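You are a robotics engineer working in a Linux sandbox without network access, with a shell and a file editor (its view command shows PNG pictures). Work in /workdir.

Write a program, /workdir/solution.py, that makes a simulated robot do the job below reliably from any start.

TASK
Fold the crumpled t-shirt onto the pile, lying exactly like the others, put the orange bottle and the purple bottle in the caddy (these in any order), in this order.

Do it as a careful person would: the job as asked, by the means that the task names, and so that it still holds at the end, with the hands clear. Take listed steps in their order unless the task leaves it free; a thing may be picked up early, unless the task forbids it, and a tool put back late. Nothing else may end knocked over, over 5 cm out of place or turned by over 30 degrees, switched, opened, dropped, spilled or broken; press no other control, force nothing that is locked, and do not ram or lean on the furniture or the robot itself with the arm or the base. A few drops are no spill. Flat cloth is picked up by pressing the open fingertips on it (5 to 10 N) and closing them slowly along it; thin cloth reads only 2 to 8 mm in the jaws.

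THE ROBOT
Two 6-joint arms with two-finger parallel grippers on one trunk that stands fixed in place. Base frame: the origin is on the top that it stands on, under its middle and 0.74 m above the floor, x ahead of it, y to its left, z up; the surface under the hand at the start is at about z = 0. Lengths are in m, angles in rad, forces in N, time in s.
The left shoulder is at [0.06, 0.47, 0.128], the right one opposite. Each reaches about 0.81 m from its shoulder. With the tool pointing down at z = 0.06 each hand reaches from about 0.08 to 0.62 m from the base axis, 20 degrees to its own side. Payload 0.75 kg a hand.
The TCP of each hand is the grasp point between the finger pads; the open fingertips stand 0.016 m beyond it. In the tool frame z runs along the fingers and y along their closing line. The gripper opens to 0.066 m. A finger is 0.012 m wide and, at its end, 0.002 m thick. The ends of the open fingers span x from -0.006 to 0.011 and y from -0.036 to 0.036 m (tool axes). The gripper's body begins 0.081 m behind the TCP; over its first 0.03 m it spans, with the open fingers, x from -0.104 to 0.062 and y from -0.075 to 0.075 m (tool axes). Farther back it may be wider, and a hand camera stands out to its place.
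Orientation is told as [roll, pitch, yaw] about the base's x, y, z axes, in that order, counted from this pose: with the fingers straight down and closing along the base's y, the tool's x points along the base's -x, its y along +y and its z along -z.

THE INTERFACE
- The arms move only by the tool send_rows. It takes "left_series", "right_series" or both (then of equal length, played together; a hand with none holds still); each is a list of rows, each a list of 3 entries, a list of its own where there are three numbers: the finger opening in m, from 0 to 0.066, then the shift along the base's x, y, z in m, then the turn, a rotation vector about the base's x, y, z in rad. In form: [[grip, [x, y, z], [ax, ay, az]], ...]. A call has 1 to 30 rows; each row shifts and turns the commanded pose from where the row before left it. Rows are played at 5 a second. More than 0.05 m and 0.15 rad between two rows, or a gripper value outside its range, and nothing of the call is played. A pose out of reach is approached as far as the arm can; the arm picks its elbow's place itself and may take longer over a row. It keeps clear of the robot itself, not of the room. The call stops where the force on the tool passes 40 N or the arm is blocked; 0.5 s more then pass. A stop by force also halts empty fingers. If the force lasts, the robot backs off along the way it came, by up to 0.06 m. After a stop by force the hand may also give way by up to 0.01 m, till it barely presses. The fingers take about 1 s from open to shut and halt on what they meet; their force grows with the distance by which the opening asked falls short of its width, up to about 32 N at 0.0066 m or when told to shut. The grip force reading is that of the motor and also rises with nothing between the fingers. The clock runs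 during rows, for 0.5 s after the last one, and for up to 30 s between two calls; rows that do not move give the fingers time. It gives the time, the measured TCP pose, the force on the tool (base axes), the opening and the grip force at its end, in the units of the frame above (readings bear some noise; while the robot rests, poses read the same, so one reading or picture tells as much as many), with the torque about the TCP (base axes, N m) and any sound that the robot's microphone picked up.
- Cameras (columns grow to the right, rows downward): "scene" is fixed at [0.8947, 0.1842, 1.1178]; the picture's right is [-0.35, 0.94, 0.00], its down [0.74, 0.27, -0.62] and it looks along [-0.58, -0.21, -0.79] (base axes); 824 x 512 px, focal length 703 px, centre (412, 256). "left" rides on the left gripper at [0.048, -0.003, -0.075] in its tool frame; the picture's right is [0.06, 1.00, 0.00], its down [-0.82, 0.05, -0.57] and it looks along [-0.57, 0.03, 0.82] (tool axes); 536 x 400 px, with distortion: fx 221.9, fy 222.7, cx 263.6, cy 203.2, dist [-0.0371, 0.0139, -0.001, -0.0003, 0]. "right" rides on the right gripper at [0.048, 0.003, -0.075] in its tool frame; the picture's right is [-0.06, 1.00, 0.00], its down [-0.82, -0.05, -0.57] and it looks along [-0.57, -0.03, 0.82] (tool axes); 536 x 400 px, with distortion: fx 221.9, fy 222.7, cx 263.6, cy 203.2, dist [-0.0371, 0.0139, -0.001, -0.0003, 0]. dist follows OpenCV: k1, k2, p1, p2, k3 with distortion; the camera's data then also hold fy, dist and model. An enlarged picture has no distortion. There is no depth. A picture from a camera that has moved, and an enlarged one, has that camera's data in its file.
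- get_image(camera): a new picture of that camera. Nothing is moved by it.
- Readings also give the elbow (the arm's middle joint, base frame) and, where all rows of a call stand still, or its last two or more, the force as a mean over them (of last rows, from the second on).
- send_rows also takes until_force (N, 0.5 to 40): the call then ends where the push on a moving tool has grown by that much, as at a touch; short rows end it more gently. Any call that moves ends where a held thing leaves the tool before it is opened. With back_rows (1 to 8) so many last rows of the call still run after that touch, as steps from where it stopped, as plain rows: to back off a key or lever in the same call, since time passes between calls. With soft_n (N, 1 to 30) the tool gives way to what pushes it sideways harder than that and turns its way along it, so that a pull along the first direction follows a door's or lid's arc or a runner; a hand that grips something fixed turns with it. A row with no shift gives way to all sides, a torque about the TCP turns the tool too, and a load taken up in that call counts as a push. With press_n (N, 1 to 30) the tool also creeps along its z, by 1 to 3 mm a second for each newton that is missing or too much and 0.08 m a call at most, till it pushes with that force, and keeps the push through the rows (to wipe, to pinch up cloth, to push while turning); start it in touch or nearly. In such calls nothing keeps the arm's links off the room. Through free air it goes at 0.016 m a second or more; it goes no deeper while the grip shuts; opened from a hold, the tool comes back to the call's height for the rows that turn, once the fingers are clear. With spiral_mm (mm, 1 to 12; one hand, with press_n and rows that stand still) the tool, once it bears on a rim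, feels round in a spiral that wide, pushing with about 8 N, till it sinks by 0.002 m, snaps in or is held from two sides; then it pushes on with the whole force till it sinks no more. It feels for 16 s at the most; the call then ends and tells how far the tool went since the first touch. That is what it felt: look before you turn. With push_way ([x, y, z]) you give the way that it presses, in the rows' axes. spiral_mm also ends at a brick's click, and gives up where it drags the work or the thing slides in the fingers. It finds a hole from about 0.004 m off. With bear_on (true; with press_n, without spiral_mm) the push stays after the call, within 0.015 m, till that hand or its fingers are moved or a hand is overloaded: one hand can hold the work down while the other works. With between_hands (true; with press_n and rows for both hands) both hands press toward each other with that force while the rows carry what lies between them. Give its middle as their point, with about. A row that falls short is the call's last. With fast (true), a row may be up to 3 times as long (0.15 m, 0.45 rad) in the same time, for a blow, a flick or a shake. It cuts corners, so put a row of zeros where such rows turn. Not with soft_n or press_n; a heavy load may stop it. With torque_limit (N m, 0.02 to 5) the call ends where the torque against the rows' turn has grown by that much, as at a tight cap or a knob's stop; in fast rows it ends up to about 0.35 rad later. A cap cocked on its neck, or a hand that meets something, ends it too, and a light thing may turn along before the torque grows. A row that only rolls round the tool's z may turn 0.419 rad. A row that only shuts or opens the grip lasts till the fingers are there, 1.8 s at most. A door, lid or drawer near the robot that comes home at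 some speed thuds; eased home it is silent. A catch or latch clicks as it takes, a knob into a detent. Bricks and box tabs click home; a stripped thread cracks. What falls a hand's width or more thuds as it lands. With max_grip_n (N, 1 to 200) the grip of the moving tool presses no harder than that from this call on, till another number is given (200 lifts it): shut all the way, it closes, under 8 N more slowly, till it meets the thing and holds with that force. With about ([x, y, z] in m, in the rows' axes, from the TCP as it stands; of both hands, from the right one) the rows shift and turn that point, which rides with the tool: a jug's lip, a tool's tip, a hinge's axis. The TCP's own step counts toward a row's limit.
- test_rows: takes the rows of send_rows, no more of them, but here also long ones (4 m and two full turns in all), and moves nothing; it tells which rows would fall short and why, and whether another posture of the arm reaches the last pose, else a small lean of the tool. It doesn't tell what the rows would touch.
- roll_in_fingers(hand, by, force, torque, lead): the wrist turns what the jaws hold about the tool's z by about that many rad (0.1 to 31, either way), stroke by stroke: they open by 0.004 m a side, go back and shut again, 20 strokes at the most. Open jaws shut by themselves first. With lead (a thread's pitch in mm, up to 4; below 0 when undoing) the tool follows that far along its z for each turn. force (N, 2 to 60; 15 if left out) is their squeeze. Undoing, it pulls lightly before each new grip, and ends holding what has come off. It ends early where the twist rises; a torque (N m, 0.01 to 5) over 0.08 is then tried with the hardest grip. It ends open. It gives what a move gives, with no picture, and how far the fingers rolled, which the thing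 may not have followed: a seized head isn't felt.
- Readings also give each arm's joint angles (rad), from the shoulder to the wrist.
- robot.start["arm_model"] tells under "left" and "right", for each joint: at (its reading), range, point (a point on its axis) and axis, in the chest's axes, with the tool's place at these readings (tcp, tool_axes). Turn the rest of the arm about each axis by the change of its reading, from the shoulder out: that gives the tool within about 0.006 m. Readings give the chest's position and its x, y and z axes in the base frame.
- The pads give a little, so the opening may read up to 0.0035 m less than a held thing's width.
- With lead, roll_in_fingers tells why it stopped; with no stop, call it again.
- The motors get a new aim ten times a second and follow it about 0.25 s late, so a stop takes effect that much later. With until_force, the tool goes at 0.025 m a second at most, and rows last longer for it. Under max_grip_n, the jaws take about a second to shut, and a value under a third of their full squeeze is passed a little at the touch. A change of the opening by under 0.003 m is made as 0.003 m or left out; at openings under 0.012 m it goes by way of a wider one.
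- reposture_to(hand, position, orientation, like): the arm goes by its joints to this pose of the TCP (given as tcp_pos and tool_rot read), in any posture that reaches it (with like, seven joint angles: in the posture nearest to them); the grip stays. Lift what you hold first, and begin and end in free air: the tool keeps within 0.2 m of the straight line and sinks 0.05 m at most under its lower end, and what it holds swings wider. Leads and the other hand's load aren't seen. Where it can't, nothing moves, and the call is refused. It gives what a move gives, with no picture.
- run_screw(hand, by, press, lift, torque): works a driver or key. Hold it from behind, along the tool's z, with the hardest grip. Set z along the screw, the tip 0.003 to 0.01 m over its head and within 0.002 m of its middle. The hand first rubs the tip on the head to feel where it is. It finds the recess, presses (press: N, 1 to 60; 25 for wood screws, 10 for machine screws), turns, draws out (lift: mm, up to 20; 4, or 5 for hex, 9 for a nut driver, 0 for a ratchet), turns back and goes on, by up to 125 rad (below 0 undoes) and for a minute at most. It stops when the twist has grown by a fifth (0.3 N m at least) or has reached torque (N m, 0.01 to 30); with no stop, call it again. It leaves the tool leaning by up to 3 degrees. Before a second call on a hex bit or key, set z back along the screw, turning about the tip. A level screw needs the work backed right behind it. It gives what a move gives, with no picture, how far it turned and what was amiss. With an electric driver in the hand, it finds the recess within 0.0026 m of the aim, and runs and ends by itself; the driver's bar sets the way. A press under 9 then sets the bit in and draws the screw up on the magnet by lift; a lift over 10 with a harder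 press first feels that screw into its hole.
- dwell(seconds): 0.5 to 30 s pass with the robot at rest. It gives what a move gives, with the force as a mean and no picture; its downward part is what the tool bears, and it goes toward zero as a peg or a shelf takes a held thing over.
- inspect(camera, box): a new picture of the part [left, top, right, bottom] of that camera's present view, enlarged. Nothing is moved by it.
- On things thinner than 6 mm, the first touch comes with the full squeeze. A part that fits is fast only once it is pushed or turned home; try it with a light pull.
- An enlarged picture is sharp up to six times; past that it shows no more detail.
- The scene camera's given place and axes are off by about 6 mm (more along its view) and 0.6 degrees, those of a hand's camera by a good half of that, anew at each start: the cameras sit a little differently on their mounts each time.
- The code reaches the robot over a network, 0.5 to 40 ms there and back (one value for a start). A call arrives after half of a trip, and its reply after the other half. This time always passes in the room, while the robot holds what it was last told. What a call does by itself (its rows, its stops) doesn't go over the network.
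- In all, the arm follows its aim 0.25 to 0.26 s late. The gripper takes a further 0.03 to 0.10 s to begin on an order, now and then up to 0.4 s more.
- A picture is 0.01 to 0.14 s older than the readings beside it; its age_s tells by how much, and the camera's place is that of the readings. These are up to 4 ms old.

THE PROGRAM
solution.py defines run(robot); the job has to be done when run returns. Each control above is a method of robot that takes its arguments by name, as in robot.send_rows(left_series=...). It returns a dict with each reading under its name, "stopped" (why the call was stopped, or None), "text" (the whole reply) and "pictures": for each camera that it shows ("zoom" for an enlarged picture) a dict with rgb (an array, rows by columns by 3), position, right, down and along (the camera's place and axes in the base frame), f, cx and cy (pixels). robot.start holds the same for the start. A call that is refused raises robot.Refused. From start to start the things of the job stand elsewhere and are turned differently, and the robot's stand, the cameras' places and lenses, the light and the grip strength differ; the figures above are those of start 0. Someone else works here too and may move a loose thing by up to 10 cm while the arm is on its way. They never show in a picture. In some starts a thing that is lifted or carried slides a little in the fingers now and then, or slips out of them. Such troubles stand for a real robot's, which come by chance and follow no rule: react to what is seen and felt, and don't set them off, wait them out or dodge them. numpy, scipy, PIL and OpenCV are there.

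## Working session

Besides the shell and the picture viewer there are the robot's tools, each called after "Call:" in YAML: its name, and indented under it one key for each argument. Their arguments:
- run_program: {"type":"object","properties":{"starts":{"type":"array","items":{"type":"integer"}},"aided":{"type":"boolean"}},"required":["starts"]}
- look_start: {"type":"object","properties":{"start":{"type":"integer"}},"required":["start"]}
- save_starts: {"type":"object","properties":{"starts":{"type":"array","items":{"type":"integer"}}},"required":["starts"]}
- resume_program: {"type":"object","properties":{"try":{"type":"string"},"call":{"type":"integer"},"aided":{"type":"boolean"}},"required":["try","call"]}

Start 0 reads:
time_s: 0.0
left_tcp_pos: [0.3459, 0.0714, 0.2604]
left_tool_rot: [0.014, 0.009, -0.003]
left_ft_force: [0.3, 1.0, 0.1]
left_moment: [0.02, 0.02, 0.05]
left_gripper_width: 0.0661
left_grip_force: 0.0
left_joint angles: [0.949, 0.597, 0.0, 0.572, 0.0, 1.99, 0.944]
left_elbow: [0.1872, 0.293, 0.3432]
right_tcp_pos: [0.3033, -0.18, 0.2409]
right_tool_rot: [-0.01, 0.009, 0.005]
right_ft_force: [-0.1, 0.6, 0.4]
right_moment: [-0.02, -0.02, 0.0]
right_gripper_width: 0.0661
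right_grip_force: 0.0
right_joint angles: [0.873, 0.075, 0.0, 1.436, 0.002, 1.644, 0.866]
right_elbow: [0.1131, -0.4069, 0.423]
chest position: [0.0001, -0.0001, 0.1281]
chest axes: [[1.0, 0.0, 0.0], [0.0, 1.0, 0.0], [0.0, 0.0, 1.0]]
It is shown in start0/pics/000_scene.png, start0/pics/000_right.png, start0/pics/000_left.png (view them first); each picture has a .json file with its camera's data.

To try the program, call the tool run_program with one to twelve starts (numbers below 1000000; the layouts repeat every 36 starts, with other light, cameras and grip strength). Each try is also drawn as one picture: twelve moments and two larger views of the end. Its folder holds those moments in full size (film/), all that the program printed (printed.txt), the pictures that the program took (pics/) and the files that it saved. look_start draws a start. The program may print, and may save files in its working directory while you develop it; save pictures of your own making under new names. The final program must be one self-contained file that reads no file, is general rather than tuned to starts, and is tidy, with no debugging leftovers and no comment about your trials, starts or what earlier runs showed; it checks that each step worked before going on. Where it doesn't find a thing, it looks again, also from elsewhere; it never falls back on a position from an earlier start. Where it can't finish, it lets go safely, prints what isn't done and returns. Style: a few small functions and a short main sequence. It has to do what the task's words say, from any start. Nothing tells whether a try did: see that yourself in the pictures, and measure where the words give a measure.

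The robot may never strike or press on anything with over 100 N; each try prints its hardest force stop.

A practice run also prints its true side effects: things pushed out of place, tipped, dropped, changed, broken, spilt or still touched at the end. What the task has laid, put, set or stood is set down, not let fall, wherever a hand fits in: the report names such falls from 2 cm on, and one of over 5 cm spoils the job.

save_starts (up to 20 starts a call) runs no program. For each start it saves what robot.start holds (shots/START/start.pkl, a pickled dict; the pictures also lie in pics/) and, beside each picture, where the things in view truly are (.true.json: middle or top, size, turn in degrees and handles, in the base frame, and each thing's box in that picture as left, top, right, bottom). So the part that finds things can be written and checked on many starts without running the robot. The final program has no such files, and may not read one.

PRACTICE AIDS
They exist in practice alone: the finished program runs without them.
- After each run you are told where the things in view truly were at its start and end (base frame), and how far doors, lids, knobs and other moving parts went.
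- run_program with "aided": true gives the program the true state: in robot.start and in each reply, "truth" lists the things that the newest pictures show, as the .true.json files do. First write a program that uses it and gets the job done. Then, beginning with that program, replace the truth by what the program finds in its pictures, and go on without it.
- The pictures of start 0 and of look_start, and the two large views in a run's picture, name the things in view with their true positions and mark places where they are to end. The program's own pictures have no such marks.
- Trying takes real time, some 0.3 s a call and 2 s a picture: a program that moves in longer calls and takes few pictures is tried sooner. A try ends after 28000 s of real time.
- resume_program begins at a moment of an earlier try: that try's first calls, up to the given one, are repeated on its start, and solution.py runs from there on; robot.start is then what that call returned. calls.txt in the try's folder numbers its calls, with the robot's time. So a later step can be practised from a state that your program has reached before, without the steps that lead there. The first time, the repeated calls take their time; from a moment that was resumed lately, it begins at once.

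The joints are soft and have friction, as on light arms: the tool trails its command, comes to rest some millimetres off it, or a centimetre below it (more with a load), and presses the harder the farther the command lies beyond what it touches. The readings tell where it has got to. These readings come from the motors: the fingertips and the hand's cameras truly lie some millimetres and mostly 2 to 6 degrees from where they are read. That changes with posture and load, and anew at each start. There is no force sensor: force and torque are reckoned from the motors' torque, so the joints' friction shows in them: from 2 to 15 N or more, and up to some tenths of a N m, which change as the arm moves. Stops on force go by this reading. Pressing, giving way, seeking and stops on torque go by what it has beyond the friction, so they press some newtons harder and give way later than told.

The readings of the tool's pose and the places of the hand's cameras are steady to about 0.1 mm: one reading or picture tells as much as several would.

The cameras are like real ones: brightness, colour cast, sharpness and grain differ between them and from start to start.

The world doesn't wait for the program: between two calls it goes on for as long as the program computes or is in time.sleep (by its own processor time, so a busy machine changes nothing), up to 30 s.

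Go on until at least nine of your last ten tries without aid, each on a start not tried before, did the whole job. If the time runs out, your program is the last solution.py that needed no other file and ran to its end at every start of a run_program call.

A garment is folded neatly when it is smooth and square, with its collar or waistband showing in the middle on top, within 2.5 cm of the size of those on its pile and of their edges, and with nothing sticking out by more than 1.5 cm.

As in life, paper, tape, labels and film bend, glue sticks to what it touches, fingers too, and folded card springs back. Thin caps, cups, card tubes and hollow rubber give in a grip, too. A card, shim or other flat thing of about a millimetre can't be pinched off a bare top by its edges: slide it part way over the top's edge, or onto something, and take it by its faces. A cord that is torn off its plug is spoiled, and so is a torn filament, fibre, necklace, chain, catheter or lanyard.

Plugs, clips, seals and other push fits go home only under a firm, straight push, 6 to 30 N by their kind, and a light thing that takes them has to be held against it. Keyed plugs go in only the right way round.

```bash
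cd /workdir; ls -laR . | head -50; cat start0/pics/*.json; nproc; free -g; python3 -c "import cv2, scipy, numpy, sys; print(cv2.__version__, scipy.__version__, numpy.__version__, sys.version)"
```

```text
.:
total 16
drwxr-xr-x  4 agent agent 4096 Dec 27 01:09 .
drwxr-xr-x 22 root  root  4096 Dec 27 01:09 ..
drwxr-xr-x  2 agent agent 4096 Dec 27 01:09 pics
drwxr-xr-x  3 agent agent 4096 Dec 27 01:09 start0

./pics:
total 8
drwxr-xr-x 2 agent agent 4096 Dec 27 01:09 .
drwxr-xr-x 4 agent agent 4096 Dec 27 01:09 ..

./start0:
total 12
drwxr-xr-x 3 agent agent 4096 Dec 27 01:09 .
drwxr-xr-x 4 agent agent 4096 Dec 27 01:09 ..
drwxr-xr-x 2 agent agent 4096 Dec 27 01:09 pics

./start0/pics:
total 1148
drwxr-xr-x 2 agent agent   4096 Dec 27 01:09 .
drwxr-xr-x 3 agent agent   4096 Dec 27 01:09 ..
-rw-r--r-- 1 agent agent    273 Jan  1  1970 000_left.json
-rw-r--r-- 1 agent agent 269859 Jan  1  1970 000_left.png
-rw-r--r-- 1 agent agent    279 Jan  1  1970 000_right.json
-rw-r--r-- 1 agent agent 321606 Jan  1  1970 000_right.png
-rw-r--r-- 1 agent agent    198 Jan  1  1970 000_scene.json
-rw-r--r-- 1 agent agent 560905 Jan  1  1970 000_scene.png
{"position": [0.2989, 0.067, 0.3356], "right": [-0.0567, 0.9983, 0.0137], "down": [0.8208, 0.0388, 0.57], "along": [0.5684, 0.0436, -0.8215], "f": 221.9, "cx": 263.6, "cy": 203.2, "fy": 222.7, "dist": [-0.0371, 0.0139, -0.001, -0.0003, 0], "model": "radial", "age_s": 0.04}{"position": [0.2571, -0.1769, 0.3159], "right": [0.0524, 0.9986, -0.0104], "down": [0.8209, -0.0372, 0.5699], "along": [0.5686, -0.0384, -0.8217], "f": 221.9, "cx": 263.6, "cy": 203.2, "fy": 222.7, "dist": [-0.0371, 0.0139, -0.001, -0.0003, 0], "model": "radial", "age_s": 0.05}{"position": [0.8947, 0.1842, 1.1178], "right": [-0.3468, 0.9379, 0.0], "down": [0.7373, 0.2726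, -0.6181], "along": [-0.5797, -0.2144, -0.7861], "f": 703.4, "cx": 412.0, "cy": 256.0, "age_s": 0.064}2
               total        used        free      shared  buff/cache   available
Mem:               3           0           3           0           0           3
Swap:              0           0           0
4.12.0 1.16.1 2.3.5 3.13.15 (main, Aug  5 2026, 12:25:43) [GCC 15.3.0]
```

View /workdir/start0/pics/000_scene.png

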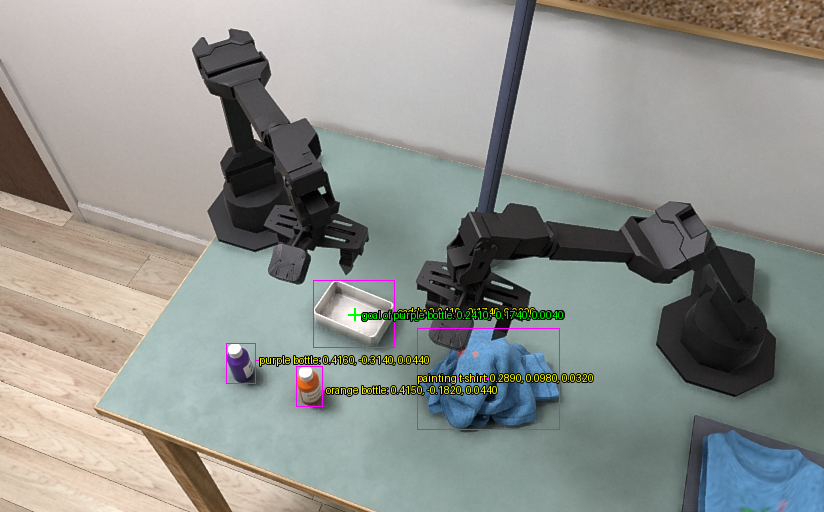

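View /workdir/start0/pics/000_left.png

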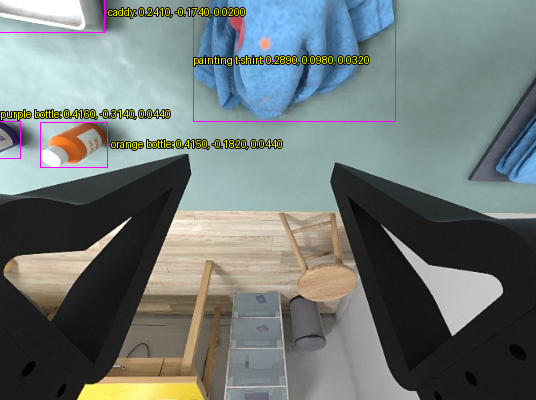

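View /workdir/start0/pics/000_right.png

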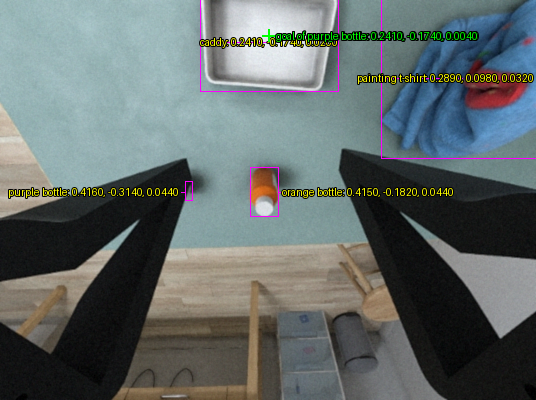

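Call:
save_starts:
  starts: [0,1,2,3,4,5,6,7,8,9,10,11,12,13,14,15,16,17,18,19]

```text
shots/0: start.pkl, pics/000_scene.true.json, pics/000_right.true.json, pics/000_left.true.json
shots/1: start.pkl, pics/000_scene.true.json, pics/000_right.true.json, pics/000_left.true.json
shots/2: start.pkl, pics/000_scene.true.json, pics/000_right.true.json, pics/000_left.true.json
shots/3: start.pkl, pics/000_scene.true.json, pics/000_right.true.json, pics/000_left.true.json
shots/4: start.pkl, pics/000_scene.true.json, pics/000_right.true.json, pics/000_left.true.json
shots/5: start.pkl, pics/000_scene.true.json, pics/000_right.true.json, pics/000_left.true.json
shots/6: start.pkl, pics/000_scene.true.json, pics/000_right.true.json, pics/000_left.true.json
shots/7: start.pkl, pics/000_scene.true.json, pics/000_right.true.json, pics/000_left.true.json
shots/8: start.pkl, pics/000_scene.true.json, pics/000_right.true.json, pics/000_left.true.json
shots/9: start.pkl, pics/000_scene.true.json, pics/000_right.true.json, pics/000_left.true.json
shots/10: start.pkl, pics/000_scene.true.json, pics/000_right.true.json, pics/000_left.true.json
shots/11: start.pkl, pics/000_scene.true.json, pics/000_right.true.json, pics/000_left.true.json
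shots/12: start.pkl, pics/000_scene.true.json, pics/000_right.true.json, pics/000_left.true.json
shots/13: start.pkl, pics/000_scene.true.json, pics/000_right.true.json, pics/000_left.true.json
shots/14: start.pkl, pics/000_scene.true.json, pics/000_right.true.json, pics/000_left.true.json
shots/15: start.pkl, pics/000_scene.true.json, pics/000_right.true.json, pics/000_left.true.json
shots/16: start.pkl, pics/000_scene.true.json, pics/000_right.true.json, pics/000_left.true.json
shots/17: start.pkl, pics/000_scene.true.json, pics/000_right.true.json, pics/000_left.true.json
shots/18: start.pkl, pics/000_scene.true.json, pics/000_right.true.json, pics/000_left.true.json
shots/19: start.pkl, pics/000_scene.true.json, pics/000_right.true.json, pics/000_left.true.json
```

```bash
cd /workdir; ls -R shots/0; cat shots/0/pics/*scene.true.json; echo; cat shots/0/pics/*left.true.json; echo; python3 -c "
import pickle, numpy as np
s=pickle.load(open('shots/0/start.pkl','rb'))
def show(d,ind=0):
    for k,v in d.items():
        if isinstance(v,dict):
            print(' '*ind+str(k)+':'); show(v,ind+2)
        elif isinstance(v,np.ndarray): print(' '*ind+str(k),v.shape,v.dtype, v if v.size<20 else '')
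        else: print(' '*ind+str(k),repr(v))
show(s)
"
```

```text
shots/0:
pics
start.pkl

shots/0/pics:
000_left.json
000_left.png
000_left.true.json
000_right.json
000_right.png
000_right.true.json
000_scene.json
000_scene.png
000_scene.true.json
{"time_s": 0.0, "things": [{"name": "painting t-shirt", "centre": [0.289, 0.098, 0.032], "corners": [[0.374, 0.023, 0.004], [0.273, 0.225, 0.009], [0.203, 0.166, 0.002], [0.332, -0.017, 0.003]], "top_z": 0.111, "own_corners": [[0.367, 0.082, 0.001], [0.295, 0.093, 0.001], [0.267, 0.207, 0.001], [0.322, 0.009, 0.001]], "lies_open": 0.21, "neck": [0.213, 0.142, 0.005], "box": [417, 328, 559, 429]}, {"name": "orange bottle", "centre": [0.415, -0.182, 0.044], "size": [0.038, 0.038, 0.088], "yaw": 152.0, "tilt": 0, "foot_top_z": [0.0, 0.088], "box": [296, 366, 322, 406]}, {"name": "paint caddy", "top": [0.241, -0.174, 0.004], "size": [0.124, 0.079], "yaw": 84.0}, {"name": "purple bottle", "centre": [0.416, -0.314, 0.044], "size": [0.038, 0.038, 0.088], "yaw": -143.0, "tilt": 0, "foot_top_z": [0.0, 0.088], "box": [226, 343, 255, 383]}, {"name": "caddy", "centre": [0.241, -0.174, 0.02], "size": [0.13, 0.085, 0.04], "yaw": 84.0, "tilt": 0, "foot_top_z": [0.0, 0.04], "box": [313, 280, 394, 347]}]}
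{"time_s": 0.0, "things": [{"name": "painting t-shirt", "centre": [0.289, 0.098, 0.032], "corners": [[0.374, 0.023, 0.004], [0.273, 0.225, 0.009], [0.203, 0.166, 0.002], [0.332, -0.017, 0.003]], "top_z": 0.111, "own_corners": [[0.367, 0.082, 0.001], [0.295, 0.093, 0.001], [0.267, 0.207, 0.001], [0.322, 0.009, 0.001]], "lies_open": 0.21, "neck": [0.213, 0.142, 0.005], "box": [193, -2, 395, 121]}, {"name": "orange bottle", "centre": [0.415, -0.182, 0.044], "size": [0.038, 0.038, 0.088], "yaw": 152.0, "tilt": 0, "foot_top_z": [0.0, 0.088], "box": [40, 122, 107, 167]}, {"name": "paint caddy", "top": [0.241, -0.174, 0.004], "size": [0.124, 0.079], "yaw": 84.0}, {"name": "purple bottle", "centre": [0.416, -0.314, 0.044], "size": [0.038, 0.038, 0.088], "yaw": -143.0, "tilt": 0, "foot_top_z": [0.0, 0.088], "box": [-13, 121, 20, 158]}, {"name": "caddy", "centre": [0.241, -0.174, 0.02], "size": [0.13, 0.085, 0.04], "yaw": 84.0, "tilt": 0, "foot_top_z": [0.0, 0.04], "box": [-18, -6, 104, 32]}]}
stopped None
text 'time_s: 0.0\nleft_tcp_pos: [0.3459, 0.0714, 0.2604]\nleft_tool_rot: [0.014, 0.009, -0.003]\nleft_ft_force: [0.3, 1.0, 0.1]\nleft_moment: [0.02, 0.02, 0.05]\nleft_gripper_width: 0.0661\nleft_grip_force: 0.0\nleft_joint angles: [0.949, 0.597, 0.0, 0.572, 0.0, 1.99, 0.944]\nleft_elbow: [0.1872, 0.293, 0.3432]\nright_tcp_pos: [0.3033, -0.18, 0.2409]\nright_tool_rot: [-0.01, 0.009, 0.005]\nright_ft_force: [-0.1, 0.6, 0.4]\nright_moment: [-0.02, -0.02, 0.0]\nright_gripper_width: 0.0661\nright_grip_force: 0.0\nright_joint angles: [0.873, 0.075, 0.0, 1.436, 0.002, 1.644, 0.866]\nright_elbow: [0.1131, -0.4069, 0.423]\nchest position: [0.0001, -0.0001, 0.1281]\nchest axes: [[1.0, 0.0, 0.0], [0.0, 1.0, 0.0], [0.0, 0.0, 1.0]]'
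time_s 0.0
left_tcp_pos [0.3459, 0.0714, 0.2604]
left_tool_rot [0.014, 0.009, -0.003]
left_ft_force [0.3, 1.0, 0.1]
left_moment [0.02, 0.02, 0.05]
left_gripper_width 0.0661
left_grip_force 0.0
left_joint angles [0.949, 0.597, 0.0, 0.572, 0.0, 1.99, 0.944]
left_elbow [0.1872, 0.293, 0.3432]
right_tcp_pos [0.3033, -0.18, 0.2409]
right_tool_rot [-0.01, 0.009, 0.005]
right_ft_force [-0.1, 0.6, 0.4]
right_moment [-0.02, -0.02, 0.0]
right_gripper_width 0.0661
right_grip_force 0.0
right_joint angles [0.873, 0.075, 0.0, 1.436, 0.002, 1.644, 0.866]
right_elbow [0.1131, -0.4069, 0.423]
chest position [0.0001, -0.0001, 0.1281]
chest axes [[1.0, 0.0, 0.0], [0.0, 1.0, 0.0], [0.0, 0.0, 1.0]]
pictures:
  scene:
    position (3,) float64 [0.8947 0.1842 1.1178]
    right (3,) float64 [-0.3468  0.9379  0.    ]
    down (3,) float64 [ 0.7373  0.2726 -0.6181]
    along (3,) float64 [-0.5797 -0.2144 -0.7861]
    f 703.4
    cx 412.0
    cy 256.0
    age_s 0.064
    rgb (512, 824, 3) uint8 
  right:
    position (3,) float64 [ 0.2571 -0.1769  0.3159]
    right (3,) float64 [ 0.0524  0.9986 -0.0104]
    down (3,) float64 [ 0.8209 -0.0372  0.5699]
    along (3,) float64 [ 0.5686 -0.0384 -0.8217]
    f 221.9
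    cx 263.6
    cy 203.2
    fy 222.7
    dist (5,) float64 [-0.0371  0.0139 -0.001  -0.0003  0.    ]
    model 'radial'
    age_s 0.05
    rgb (400, 536, 3) uint8 
  left:
    position (3,) float64 [0.2989 0.067  0.3356]
    right (3,) float64 [-0.0567  0.9983  0.0137]
    down (3,) float64 [0.8208 0.0388 0.57  ]
    along (3,) float64 [ 0.5684  0.0436 -0.8215]
    f 221.9
    cx 263.6
    cy 203.2
    fy 222.7
    dist (5,) float64 [-0.0371  0.0139 -0.001  -0.0003  0.    ]
    model 'radial'
    age_s 0.04
    rgb (400, 536, 3) uint8 
arm_model:
  left:
    at [0.94876, 0.59655, 0.0, 0.57194, -0.00035, 1.98985, 0.94335]
    range [[-3.05433, 3.05433], [-1.81514, 1.22173], [0.0, 0.0], [0.03491, 3.10669], [-3.05433, 3.05433], [-1.8326, 2.19911], [-3.05433, 3.05433]]
    point [[0.06, 0.47, -0.048], [0.06, 0.47, 0.0], [0.06, 0.47, 0.0], [0.1869, 0.293, 0.2147], [0.2942, 0.1434, 0.293], [0.3478, 0.0687, 0.3322], [0.3468, 0.0701, 0.2275]]
    axis [[0.0, 0.0, -1.0], [0.8127, 0.5827, 0.0], [0.0, 0.0, 0.0], [0.8127, 0.5827, 0.0], [-0.5362, 0.7478, -0.3915], [0.8126, 0.5828, 0.0003], [0.0096, -0.0138, 0.9999]]
    slides [False, False, False, False, False, False, False]
    tcp [0.346, 0.0714, 0.1325]
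    tool_axes [[-1.0, 0.0043, 0.0088], [0.0045, 0.9999, 0.0138], [-0.0088, 0.0138, -0.9999]]
  right:
    at [0.87197, 0.07435, 0.0, 1.43693, 0.00122, 1.6441, 0.86516]
    range [[-3.05433, 3.05433], [-1.81514, 1.22173], [0.0, 0.0], [0.03491, 3.10669], [-3.05433, 3.05433], [-1.8326, 2.19911], [-3.05433, 3.05433]]
    point [[0.06, -0.47, -0.048], [0.06, -0.47, 0.0], [0.06, -0.47, 0.0], [0.1126, -0.4075, 0.2948], [0.241, -0.2546, 0.3067], [0.3052, -0.1782, 0.3126], [0.3042, -0.1792, 0.2079]]
    axis [[0.0, 0.0, 1.0], [-0.7656, 0.6433, 0.0], [0.0, 0.0, 0.0], [-0.7656, 0.6433, 0.0], [0.6422, 0.7642, 0.0594], [-0.7656, 0.6433, 0.0011], [-0.0099, -0.01, -0.9999]]
    slides [False, False, False, False, False, False, False]
    tcp [0.3033, -0.1802, 0.1129]
    tool_axes [[-0.9999, -0.006, 0.0091], [-0.0061, 0.9999, -0.0099], [-0.0091, -0.01, -0.9999]]
```

```bash
cd /workdir; mkdir -p view; python3 -c "
import cv2, numpy as np
for part in range(3):
    ims=[]
    for i in range(part*6,part*6+6):
        im=cv2.imread(f'shots/{i}/pics/000_scene.png'); cv2.putText(im,str(i),(10,30),0,1,(0,0,255),2); ims.append(im)
    cv2.imwrite(f'view/scenes{part}.png',np.vstack([np.hstack(ims[k:k+2]) for k in (0,2,4)]))
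"
```

```text
(no output)
```

View /workdir/view/scenes0.png

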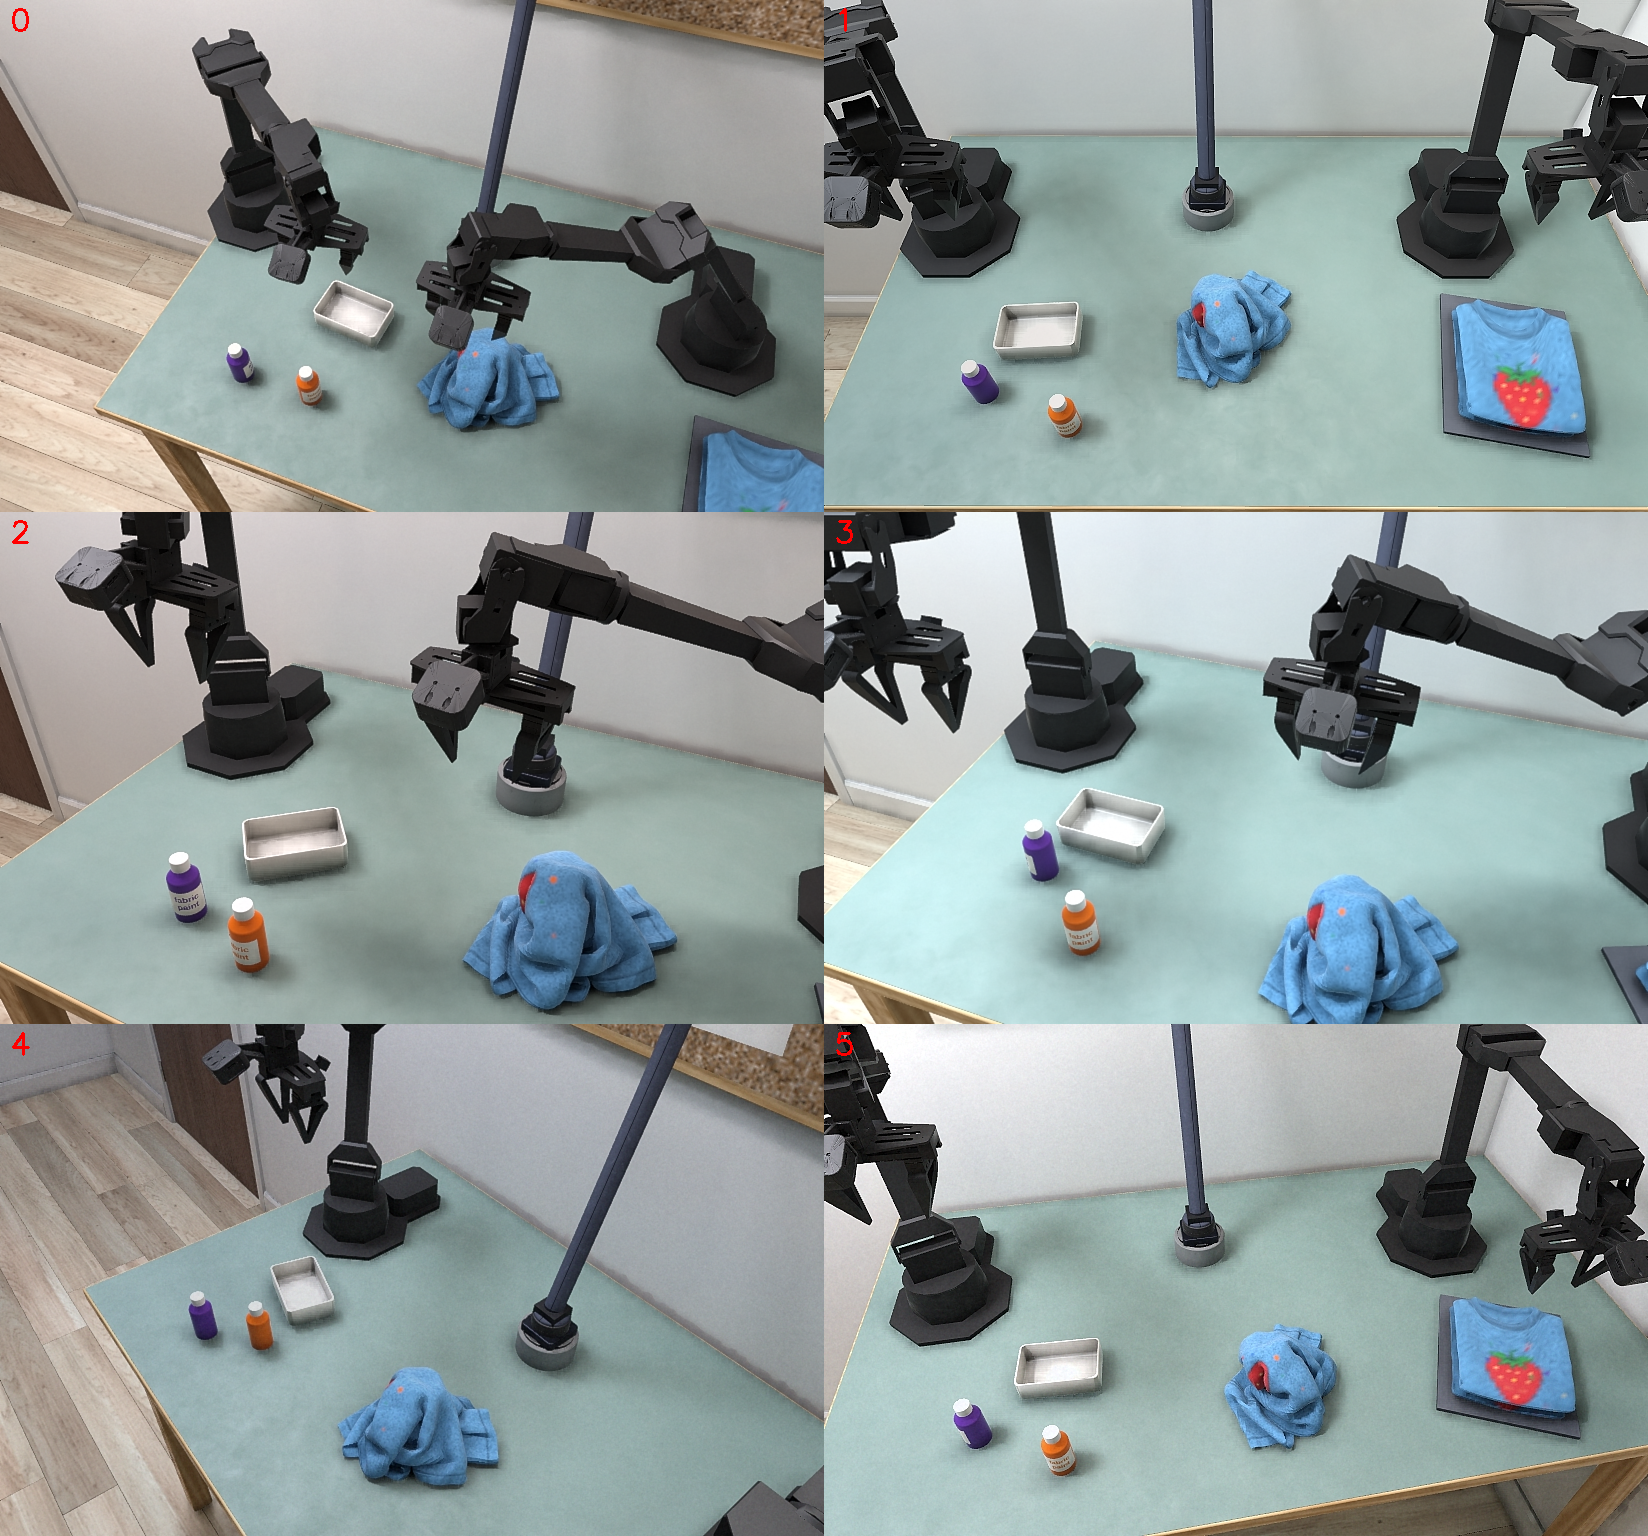

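View /workdir/view/scenes1.png

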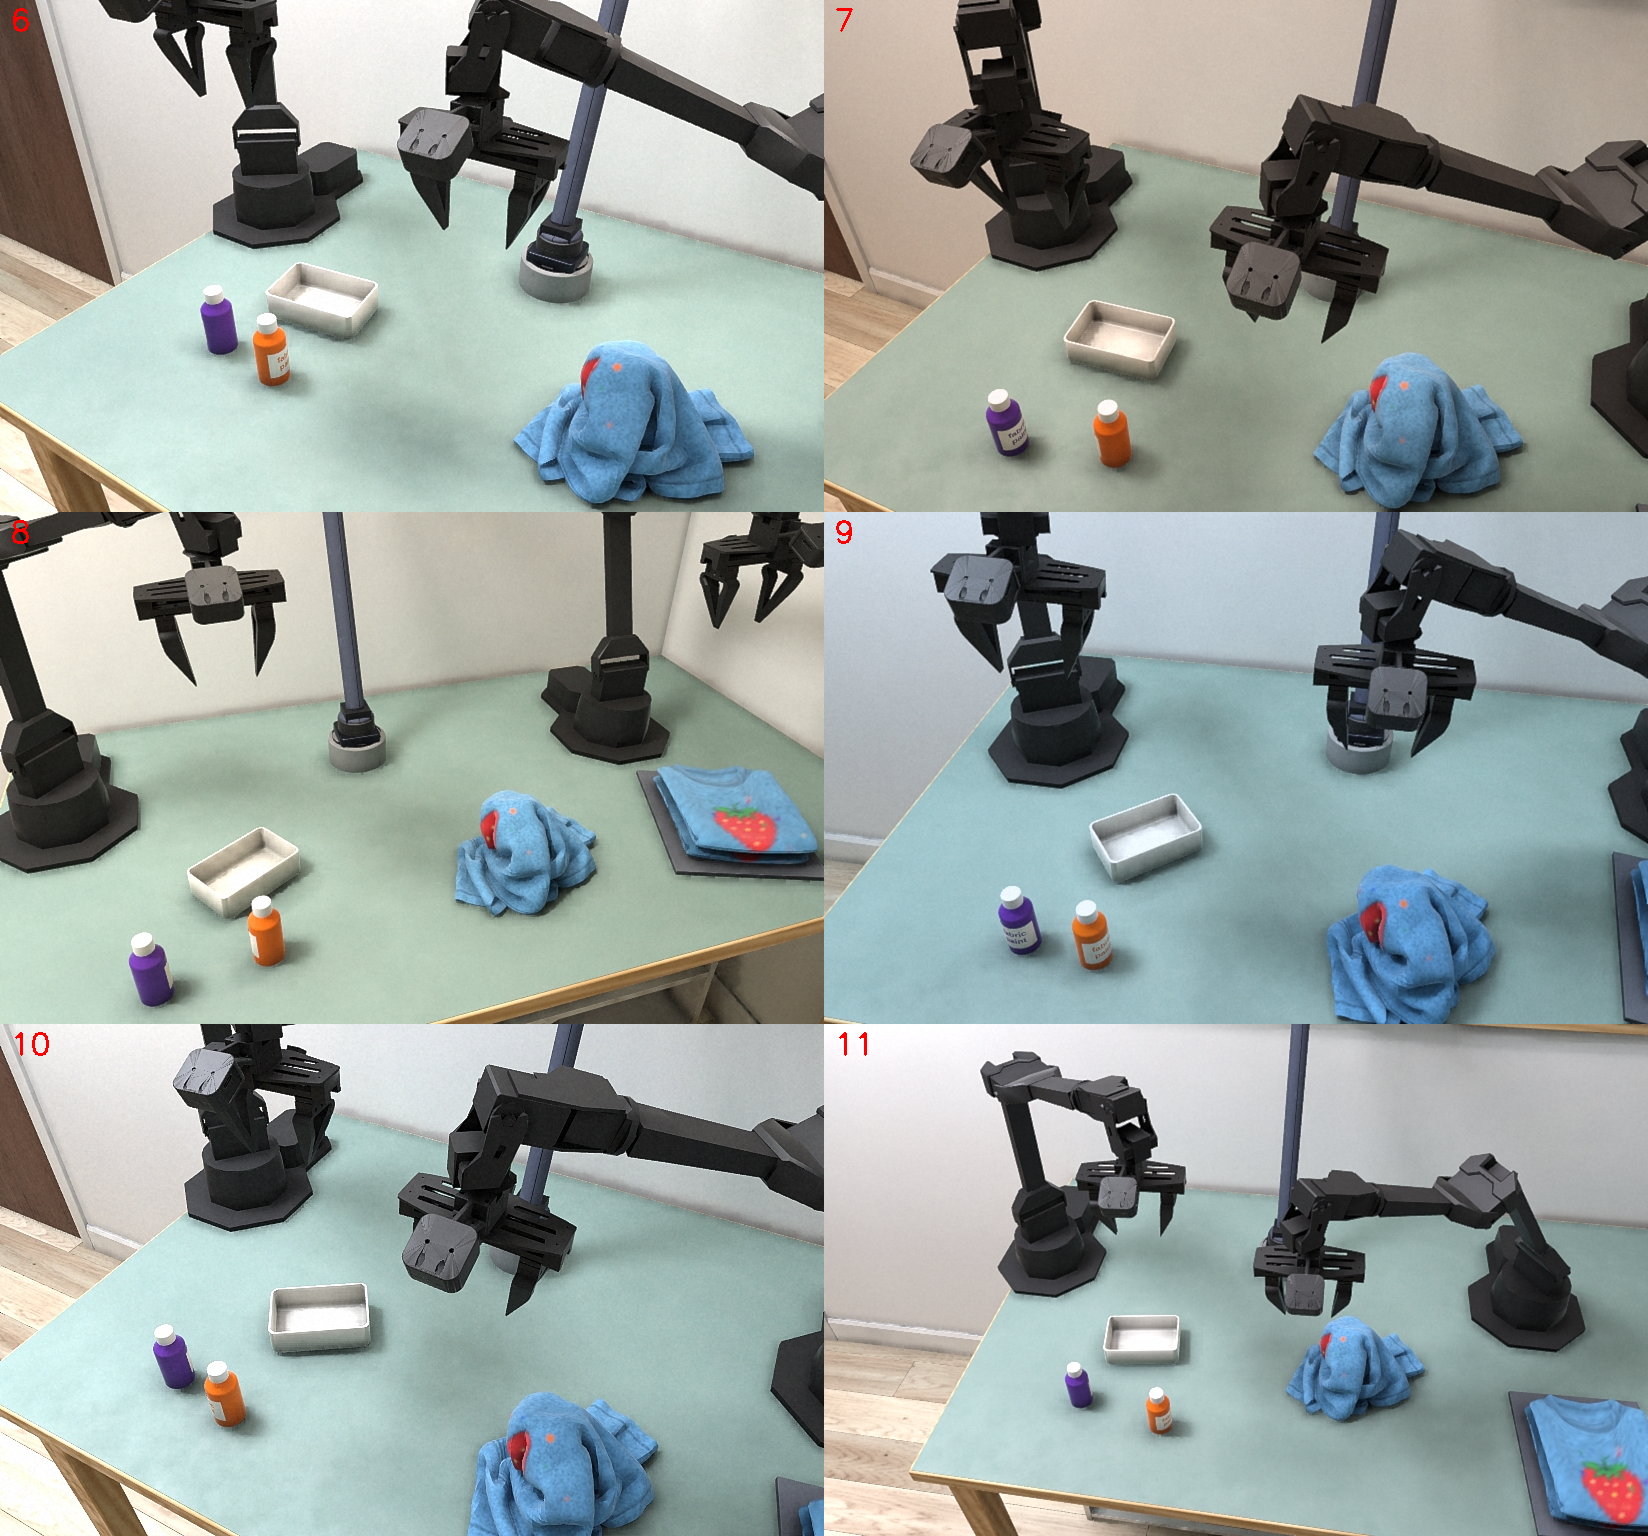

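```bash
cd /workdir; python3 -c "
import json
for i in range(20):
    seen={}
    for c in ('scene','left','right'):
        for t in json.load(open(f'shots/{i}/pics/000_{c}.true.json'))['things']:
            seen.setdefault(t['name'],t)
    print(i, json.load(open(f'shots/{i}/pics/000_scene.json'))['position'])
    for n,t in seen.items():
        if n=='paint caddy': continue
        print('   ',n,{k:v for k,v in t.items() if k not in('name','box','foot_top_z','tilt','own_corners') and not (k=='corners' and n=='painting t-shirt')})
"
```

```text
0 [0.8947, 0.1842, 1.1178]
    painting t-shirt {'centre': [0.289, 0.098, 0.032], 'top_z': 0.111, 'lies_open': 0.21, 'neck': [0.213, 0.142, 0.005]}
    orange bottle {'centre': [0.415, -0.182, 0.044], 'size': [0.038, 0.038, 0.088], 'yaw': 152.0}
    purple bottle {'centre': [0.416, -0.314, 0.044], 'size': [0.038, 0.038, 0.088], 'yaw': -143.0}
    caddy {'centre': [0.241, -0.174, 0.02], 'size': [0.13, 0.085, 0.04], 'yaw': 84.0}
1 [0.8302, 0.0548, 0.8931]
    painting t-shirt {'centre': [0.272, 0.044, 0.032], 'top_z': 0.111, 'lies_open': 0.2, 'neck': [0.185, 0.051, 0.005]}
    orange bottle {'centre': [0.444, -0.199, 0.044], 'size': [0.038, 0.038, 0.088], 'yaw': 108.0}
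    purple bottle {'centre': [0.389, -0.338, 0.044], 'size': [0.038, 0.038, 0.088], 'yaw': -79.0}
    folded t-shirt {'centre': [0.35, 0.497, 0.039], 'size': [0.189, 0.229, 0.021], 'yaw': 80.0}
    shirt board {'centre': [0.345, 0.495, 0.004], 'size': [0.21, 0.26, 0.008], 'yaw': 79.0}
    caddy {'centre': [0.286, -0.271, 0.02], 'size': [0.13, 0.085, 0.04], 'yaw': -86.0}
2 [0.8392, 0.2098, 0.6178]
    painting t-shirt {'centre': [0.261, 0.126, 0.032], 'top_z': 0.111, 'lies_open': 0.21, 'neck': [0.175, 0.145, 0.005]}
    orange bottle {'centre': [0.436, -0.185, 0.044], 'size': [0.038, 0.038, 0.088], 'yaw': 84.0}
    purple bottle {'centre': [0.408, -0.296, 0.044], 'size': [0.038, 0.038, 0.088], 'yaw': 133.0}
    caddy {'centre': [0.263, -0.24, 0.02], 'size': [0.13, 0.085, 0.04], 'yaw': -50.0}
3 [0.8617, 0.0934, 0.7048]
    painting t-shirt {'centre': [0.359, 0.074, 0.032], 'top_z': 0.111, 'lies_open': 0.21, 'neck': [0.273, 0.093, 0.005]}
    orange bottle {'centre': [0.437, -0.242, 0.044], 'size': [0.038, 0.038, 0.088], 'yaw': 119.0}
    purple bottle {'centre': [0.35, -0.348, 0.044], 'size': [0.038, 0.038, 0.088], 'yaw': 19.0}
    caddy {'centre': [0.258, -0.292, 0.02], 'size': [0.13, 0.085, 0.04], 'yaw': 90.0}
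4 [0.6838, 0.4824, 0.8886]
    painting t-shirt {'centre': [0.283, 0.006, 0.032], 'top_z': 0.111, 'lies_open': 0.2, 'neck': [0.197, 0.019, 0.005]}
    orange bottle {'centre': [0.371, -0.307, 0.044], 'size': [0.038, 0.038, 0.088], 'yaw': -54.0}
    purple bottle {'centre': [0.434, -0.386, 0.044], 'size': [0.038, 0.038, 0.088], 'yaw': -46.0}
    folded t-shirt {'centre': [0.324, 0.429, 0.039], 'size': [0.189, 0.229, 0.021], 'yaw': 78.0}
    shirt board {'centre': [0.32, 0.428, 0.004], 'size': [0.21, 0.26, 0.008], 'yaw': 77.0}
    caddy {'centre': [0.257, -0.357, 0.02], 'size': [0.13, 0.085, 0.04], 'yaw': 74.0}
5 [0.9265, -0.0997, 0.802]
    painting t-shirt {'centre': [0.36, 0.081, 0.032], 'top_z': 0.111, 'lies_open': 0.2, 'neck': [0.273, 0.074, 0.005]}
    orange bottle {'centre': [0.435, -0.262, 0.044], 'size': [0.038, 0.038, 0.088], 'yaw': 98.0}
    purple bottle {'centre': [0.368, -0.388, 0.044], 'size': [0.038, 0.038, 0.088], 'yaw': -3.0}
    folded t-shirt {'centre': [0.378, 0.463, 0.039], 'size': [0.189, 0.229, 0.021], 'yaw': 66.0}
    shirt board {'centre': [0.374, 0.462, 0.004], 'size': [0.21, 0.26, 0.008], 'yaw': 65.0}
    caddy {'centre': [0.27, -0.267, 0.02], 'size': [0.13, 0.085, 0.04], 'yaw': 87.0}
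6 [0.8121, 0.2642, 0.5815]
    painting t-shirt {'centre': [0.239, 0.181, 0.032], 'top_z': 0.111, 'lies_open': 0.21, 'neck': [0.156, 0.208, 0.005]}
    orange bottle {'centre': [0.361, -0.21, 0.044], 'size': [0.038, 0.038, 0.088], 'yaw': -163.0}
    purple bottle {'centre': [0.353, -0.302, 0.044], 'size': [0.038, 0.038, 0.088], 'yaw': -3.0}
    caddy {'centre': [0.229, -0.238, 0.02], 'size': [0.13, 0.085, 0.04], 'yaw': 97.0}
7 [0.8031, 0.1859, 0.6996]
    painting t-shirt {'centre': [0.247, 0.173, 0.032], 'top_z': 0.111, 'lies_open': 0.21, 'neck': [0.164, 0.2, 0.005]}
    orange bottle {'centre': [0.402, -0.144, 0.044], 'size': [0.038, 0.038, 0.088], 'yaw': -3.0}
    purple bottle {'centre': [0.437, -0.265, 0.044], 'size': [0.038, 0.038, 0.088], 'yaw': 177.0}
    caddy {'centre': [0.252, -0.222, 0.02], 'size': [0.13, 0.085, 0.04], 'yaw': 96.0}
8 [1.0148, -0.2195, 0.6355]
    painting t-shirt {'centre': [0.351, 0.151, 0.032], 'top_z': 0.111, 'lies_open': 0.21, 'neck': [0.276, 0.196, 0.005]}
    orange bottle {'centre': [0.411, -0.212, 0.044], 'size': [0.038, 0.038, 0.088], 'yaw': -26.0}
    purple bottle {'centre': [0.43, -0.342, 0.044], 'size': [0.038, 0.038, 0.088], 'yaw': -137.0}
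    folded t-shirt {'centre': [0.357, 0.493, 0.039], 'size': [0.189, 0.229, 0.021], 'yaw': 70.0}
    caddy {'centre': [0.271, -0.223, 0.02], 'size': [0.13, 0.085, 0.04], 'yaw': 122.0}
    shirt board {'centre': [0.352, 0.492, 0.004], 'size': [0.21, 0.26, 0.008], 'yaw': 69.0}
9 [0.8879, -0.033, 0.6738]
    painting t-shirt {'centre': [0.367, 0.071, 0.032], 'top_z': 0.111, 'lies_open': 0.2, 'neck': [0.28, 0.068, 0.005]}
    orange bottle {'centre': [0.437, -0.28, 0.044], 'size': [0.038, 0.038, 0.088], 'yaw': 154.0}
    purple bottle {'centre': [0.432, -0.368, 0.044], 'size': [0.038, 0.038, 0.088], 'yaw': 93.0}
    caddy {'centre': [0.255, -0.269, 0.02], 'size': [0.13, 0.085, 0.04], 'yaw': 130.0}
10 [0.8001, 0.2334, 0.6989]
    painting t-shirt {'centre': [0.348, 0.175, 0.032], 'top_z': 0.111, 'lies_open': 0.21, 'neck': [0.262, 0.162, 0.005]}
    orange bottle {'centre': [0.442, -0.206, 0.044], 'size': [0.038, 0.038, 0.088], 'yaw': 46.0}
    purple bottle {'centre': [0.426, -0.299, 0.044], 'size': [0.038, 0.038, 0.088], 'yaw': -87.0}
    caddy {'centre': [0.269, -0.187, 0.02], 'size': [0.13, 0.085, 0.04], 'yaw': 123.0}
11 [1.0655, 0.0747, 0.9701]
    painting t-shirt {'centre': [0.271, 0.149, 0.032], 'top_z': 0.111, 'lies_open': 0.21, 'neck': [0.193, 0.188, 0.005]}
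    orange bottle {'centre': [0.421, -0.157, 0.044], 'size': [0.038, 0.038, 0.088], 'yaw': 163.0}
    purple bottle {'centre': [0.39, -0.302, 0.044], 'size': [0.038, 0.038, 0.088], 'yaw': -106.0}
    caddy {'centre': [0.259, -0.226, 0.02], 'size': [0.13, 0.085, 0.04], 'yaw': 99.0}
12 [0.8276, 0.2842, 0.816]
    painting t-shirt {'centre': [0.255, 0.171, 0.032], 'top_z': 0.111, 'lies_open': 0.21, 'neck': [0.188, 0.227, 0.005]}
    orange bottle {'centre': [0.401, -0.253, 0.044], 'size': [0.038, 0.038, 0.088], 'yaw': 137.0}
    purple bottle {'centre': [0.333, -0.363, 0.044], 'size': [0.038, 0.038, 0.088], 'yaw': -151.0}
    folded t-shirt {'centre': [0.333, 0.493, 0.039], 'size': [0.189, 0.229, 0.021], 'yaw': 93.0}
    shirt board {'centre': [0.329, 0.49, 0.004], 'size': [0.21, 0.26, 0.008], 'yaw': 92.0}
    caddy {'centre': [0.192, -0.233, 0.02], 'size': [0.13, 0.085, 0.04], 'yaw': 114.0}
13 [0.7251, 0.2123, 0.777]
    painting t-shirt {'centre': [0.225, 0.161, 0.032], 'top_z': 0.111, 'lies_open': 0.21, 'neck': [0.142, 0.189, 0.005]}
    orange bottle {'centre': [0.432, -0.16, 0.044], 'size': [0.038, 0.038, 0.088], 'yaw': 146.0}
    purple bottle {'centre': [0.419, -0.301, 0.044], 'size': [0.038, 0.038, 0.088], 'yaw': -122.0}
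    caddy {'centre': [0.227, -0.235, 0.02], 'size': [0.13, 0.085, 0.04], 'yaw': 74.0}
14 [0.8939, 0.1788, 0.7927]
    painting t-shirt {'centre': [0.217, 0.073, 0.032], 'top_z': 0.111, 'lies_open': 0.21, 'neck': [0.131, 0.059, 0.005]}
    orange bottle {'centre': [0.362, -0.279, 0.044], 'size': [0.038, 0.038, 0.088], 'yaw': 124.0}
    purple bottle {'centre': [0.314, -0.393, 0.044], 'size': [0.038, 0.038, 0.088], 'yaw': 63.0}
    folded t-shirt {'centre': [0.335, 0.422, 0.039], 'size': [0.189, 0.229, 0.021], 'yaw': 72.0}
    shirt board {'centre': [0.33, 0.421, 0.004], 'size': [0.21, 0.26, 0.008], 'yaw': 71.0}
    caddy {'centre': [0.208, -0.322, 0.02], 'size': [0.13, 0.085, 0.04], 'yaw': 75.0}
15 [0.8788, 0.3611, 1.0405]
    painting t-shirt {'centre': [0.343, 0.082, 0.032], 'top_z': 0.111, 'lies_open': 0.21, 'neck': [0.262, 0.115, 0.005]}
    orange bottle {'centre': [0.45, -0.231, 0.044], 'size': [0.038, 0.038, 0.088], 'yaw': -10.0}
    purple bottle {'centre': [0.367, -0.261, 0.044], 'size': [0.038, 0.038, 0.088], 'yaw': 122.0}
    caddy {'centre': [0.22, -0.24, 0.02], 'size': [0.13, 0.085, 0.04], 'yaw': 100.0}
16 [0.761, 0.3674, 0.5751]
    painting t-shirt {'centre': [0.337, 0.104, 0.032], 'top_z': 0.111, 'lies_open': 0.21, 'neck': [0.257, 0.139, 0.005]}
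    orange bottle {'centre': [0.409, -0.167, 0.044], 'size': [0.038, 0.038, 0.088], 'yaw': -56.0}
    purple bottle {'centre': [0.418, -0.268, 0.044], 'size': [0.038, 0.038, 0.088], 'yaw': -65.0}
    caddy {'centre': [0.226, -0.259, 0.02], 'size': [0.13, 0.085, 0.04], 'yaw': 117.0}
17 [1.0993, 0.0122, 0.9146]
    painting t-shirt {'centre': [0.232, 0.045, 0.032], 'top_z': 0.111, 'lies_open': 0.21, 'neck': [0.161, 0.096, 0.005]}
    orange bottle {'centre': [0.369, -0.221, 0.044], 'size': [0.038, 0.038, 0.088], 'yaw': 26.0}
    purple bottle {'centre': [0.33, -0.324, 0.044], 'size': [0.038, 0.038, 0.088], 'yaw': -83.0}
    caddy {'centre': [0.236, -0.239, 0.02], 'size': [0.13, 0.085, 0.04], 'yaw': 76.0}
18 [0.7418, 0.1482, 0.7718]
    painting t-shirt {'centre': [0.265, 0.144, 0.032], 'top_z': 0.111, 'lies_open': 0.21, 'neck': [0.179, 0.157, 0.005]}
    orange bottle {'centre': [0.404, -0.212, 0.044], 'size': [0.038, 0.038, 0.088], 'yaw': -17.0}
    purple bottle {'centre': [0.376, -0.297, 0.044], 'size': [0.038, 0.038, 0.088], 'yaw': 156.0}
    caddy {'centre': [0.27, -0.218, 0.02], 'size': [0.13, 0.085, 0.04], 'yaw': 74.0}
19 [0.7963, 0.0024, 0.7424]
    painting t-shirt {'centre': [0.249, 0.207, 0.032], 'top_z': 0.111, 'lies_open': 0.21, 'neck': [0.171, 0.246, 0.005]}
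    orange bottle {'centre': [0.404, -0.176, 0.044], 'size': [0.038, 0.038, 0.088], 'yaw': 72.0}
    purple bottle {'centre': [0.358, -0.305, 0.044], 'size': [0.038, 0.038, 0.088], 'yaw': -131.0}
    caddy {'centre': [0.255, -0.255, 0.02], 'size': [0.13, 0.085, 0.04], 'yaw': 85.0}
```

Call:
save_starts:
  starts: [20,21,22,23,24,25,26,27,28,29,30,31,32,33,34,35,36,37,72,73]

```text
shots/20: start.pkl, pics/000_scene.true.json, pics/000_right.true.json, pics/000_left.true.json
shots/21: start.pkl, pics/000_scene.true.json, pics/000_right.true.json, pics/000_left.true.json
shots/22: start.pkl, pics/000_scene.true.json, pics/000_right.true.json, pics/000_left.true.json
shots/23: start.pkl, pics/000_scene.true.json, pics/000_right.true.json, pics/000_left.true.json
shots/24: start.pkl, pics/000_scene.true.json, pics/000_right.true.json, pics/000_left.true.json
shots/25: start.pkl, pics/000_scene.true.json, pics/000_right.true.json, pics/000_left.true.json
shots/26: start.pkl, pics/000_scene.true.json, pics/000_right.true.json, pics/000_left.true.json
shots/27: start.pkl, pics/000_scene.true.json, pics/000_right.true.json, pics/000_left.true.json
shots/28: start.pkl, pics/000_scene.true.json, pics/000_right.true.json, pics/000_left.true.json
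shots/29: start.pkl, pics/000_scene.true.json, pics/000_right.true.json, pics/000_left.true.json
shots/30: start.pkl, pics/000_scene.true.json, pics/000_right.true.json, pics/000_left.true.json
shots/31: start.pkl, pics/000_scene.true.json, pics/000_right.true.json, pics/000_left.true.json
shots/32: start.pkl, pics/000_scene.true.json, pics/000_right.true.json, pics/000_left.true.json
shots/33: start.pkl, pics/000_scene.true.json, pics/000_right.true.json, pics/000_left.true.json
shots/34: start.pkl, pics/000_scene.true.json, pics/000_right.true.json, pics/000_left.true.json
shots/35: start.pkl, pics/000_scene.true.json, pics/000_right.true.json, pics/000_left.true.json
shots/36: start.pkl, pics/000_scene.true.json, pics/000_right.true.json, pics/000_left.true.json
shots/37: start.pkl, pics/000_scene.true.json, pics/000_right.true.json, pics/000_left.true.json
shots/72: start.pkl, pics/000_scene.true.json, pics/000_right.true.json, pics/000_left.true.json
shots/73: start.pkl, pics/000_scene.true.json, pics/000_right.true.json, pics/000_left.true.json
```

Call:
look_start:
  start: 1

```text
time_s: 0.0
left_tcp_pos: [0.3007, 0.4693, 0.325]
left_tool_rot: [0.002, 0.012, 0.0]
left_ft_force: [-1.1, -0.5, -0.2]
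left_moment: [-0.03, -0.02, -0.01]
left_gripper_width: 0.0659
left_grip_force: 0.1
left_joint angles: [0.003, -0.333, 0.0, 1.587, -0.002, 1.901, 0.002]
left_elbow: [0.018, 0.4699, 0.431]
right_tcp_pos: [0.3132, -0.3295, 0.3368]
right_tool_rot: [-0.007, 0.012, 0.0]
right_ft_force: [0.2, 0.1, -0.1]
right_moment: [-0.03, 0.0, -0.02]
right_gripper_width: 0.0659
right_grip_force: 0.1
right_joint angles: [0.506, -0.162, 0.0, 1.382, 0.0, 1.936, 0.506]
right_elbow: [0.0689, -0.465, 0.434]
chest position: [-0.0001, 0.0001, 0.1282]
chest axes: [[1.0, -0.0002, 0.0], [0.0002, 1.0, 0.0], [0.0, 0.0, 1.0]]
pictures: runs/003_start1/pics/000_scene.png, runs/003_start1/pics/000_right.png, runs/003_start1/pics/000_left.png
```

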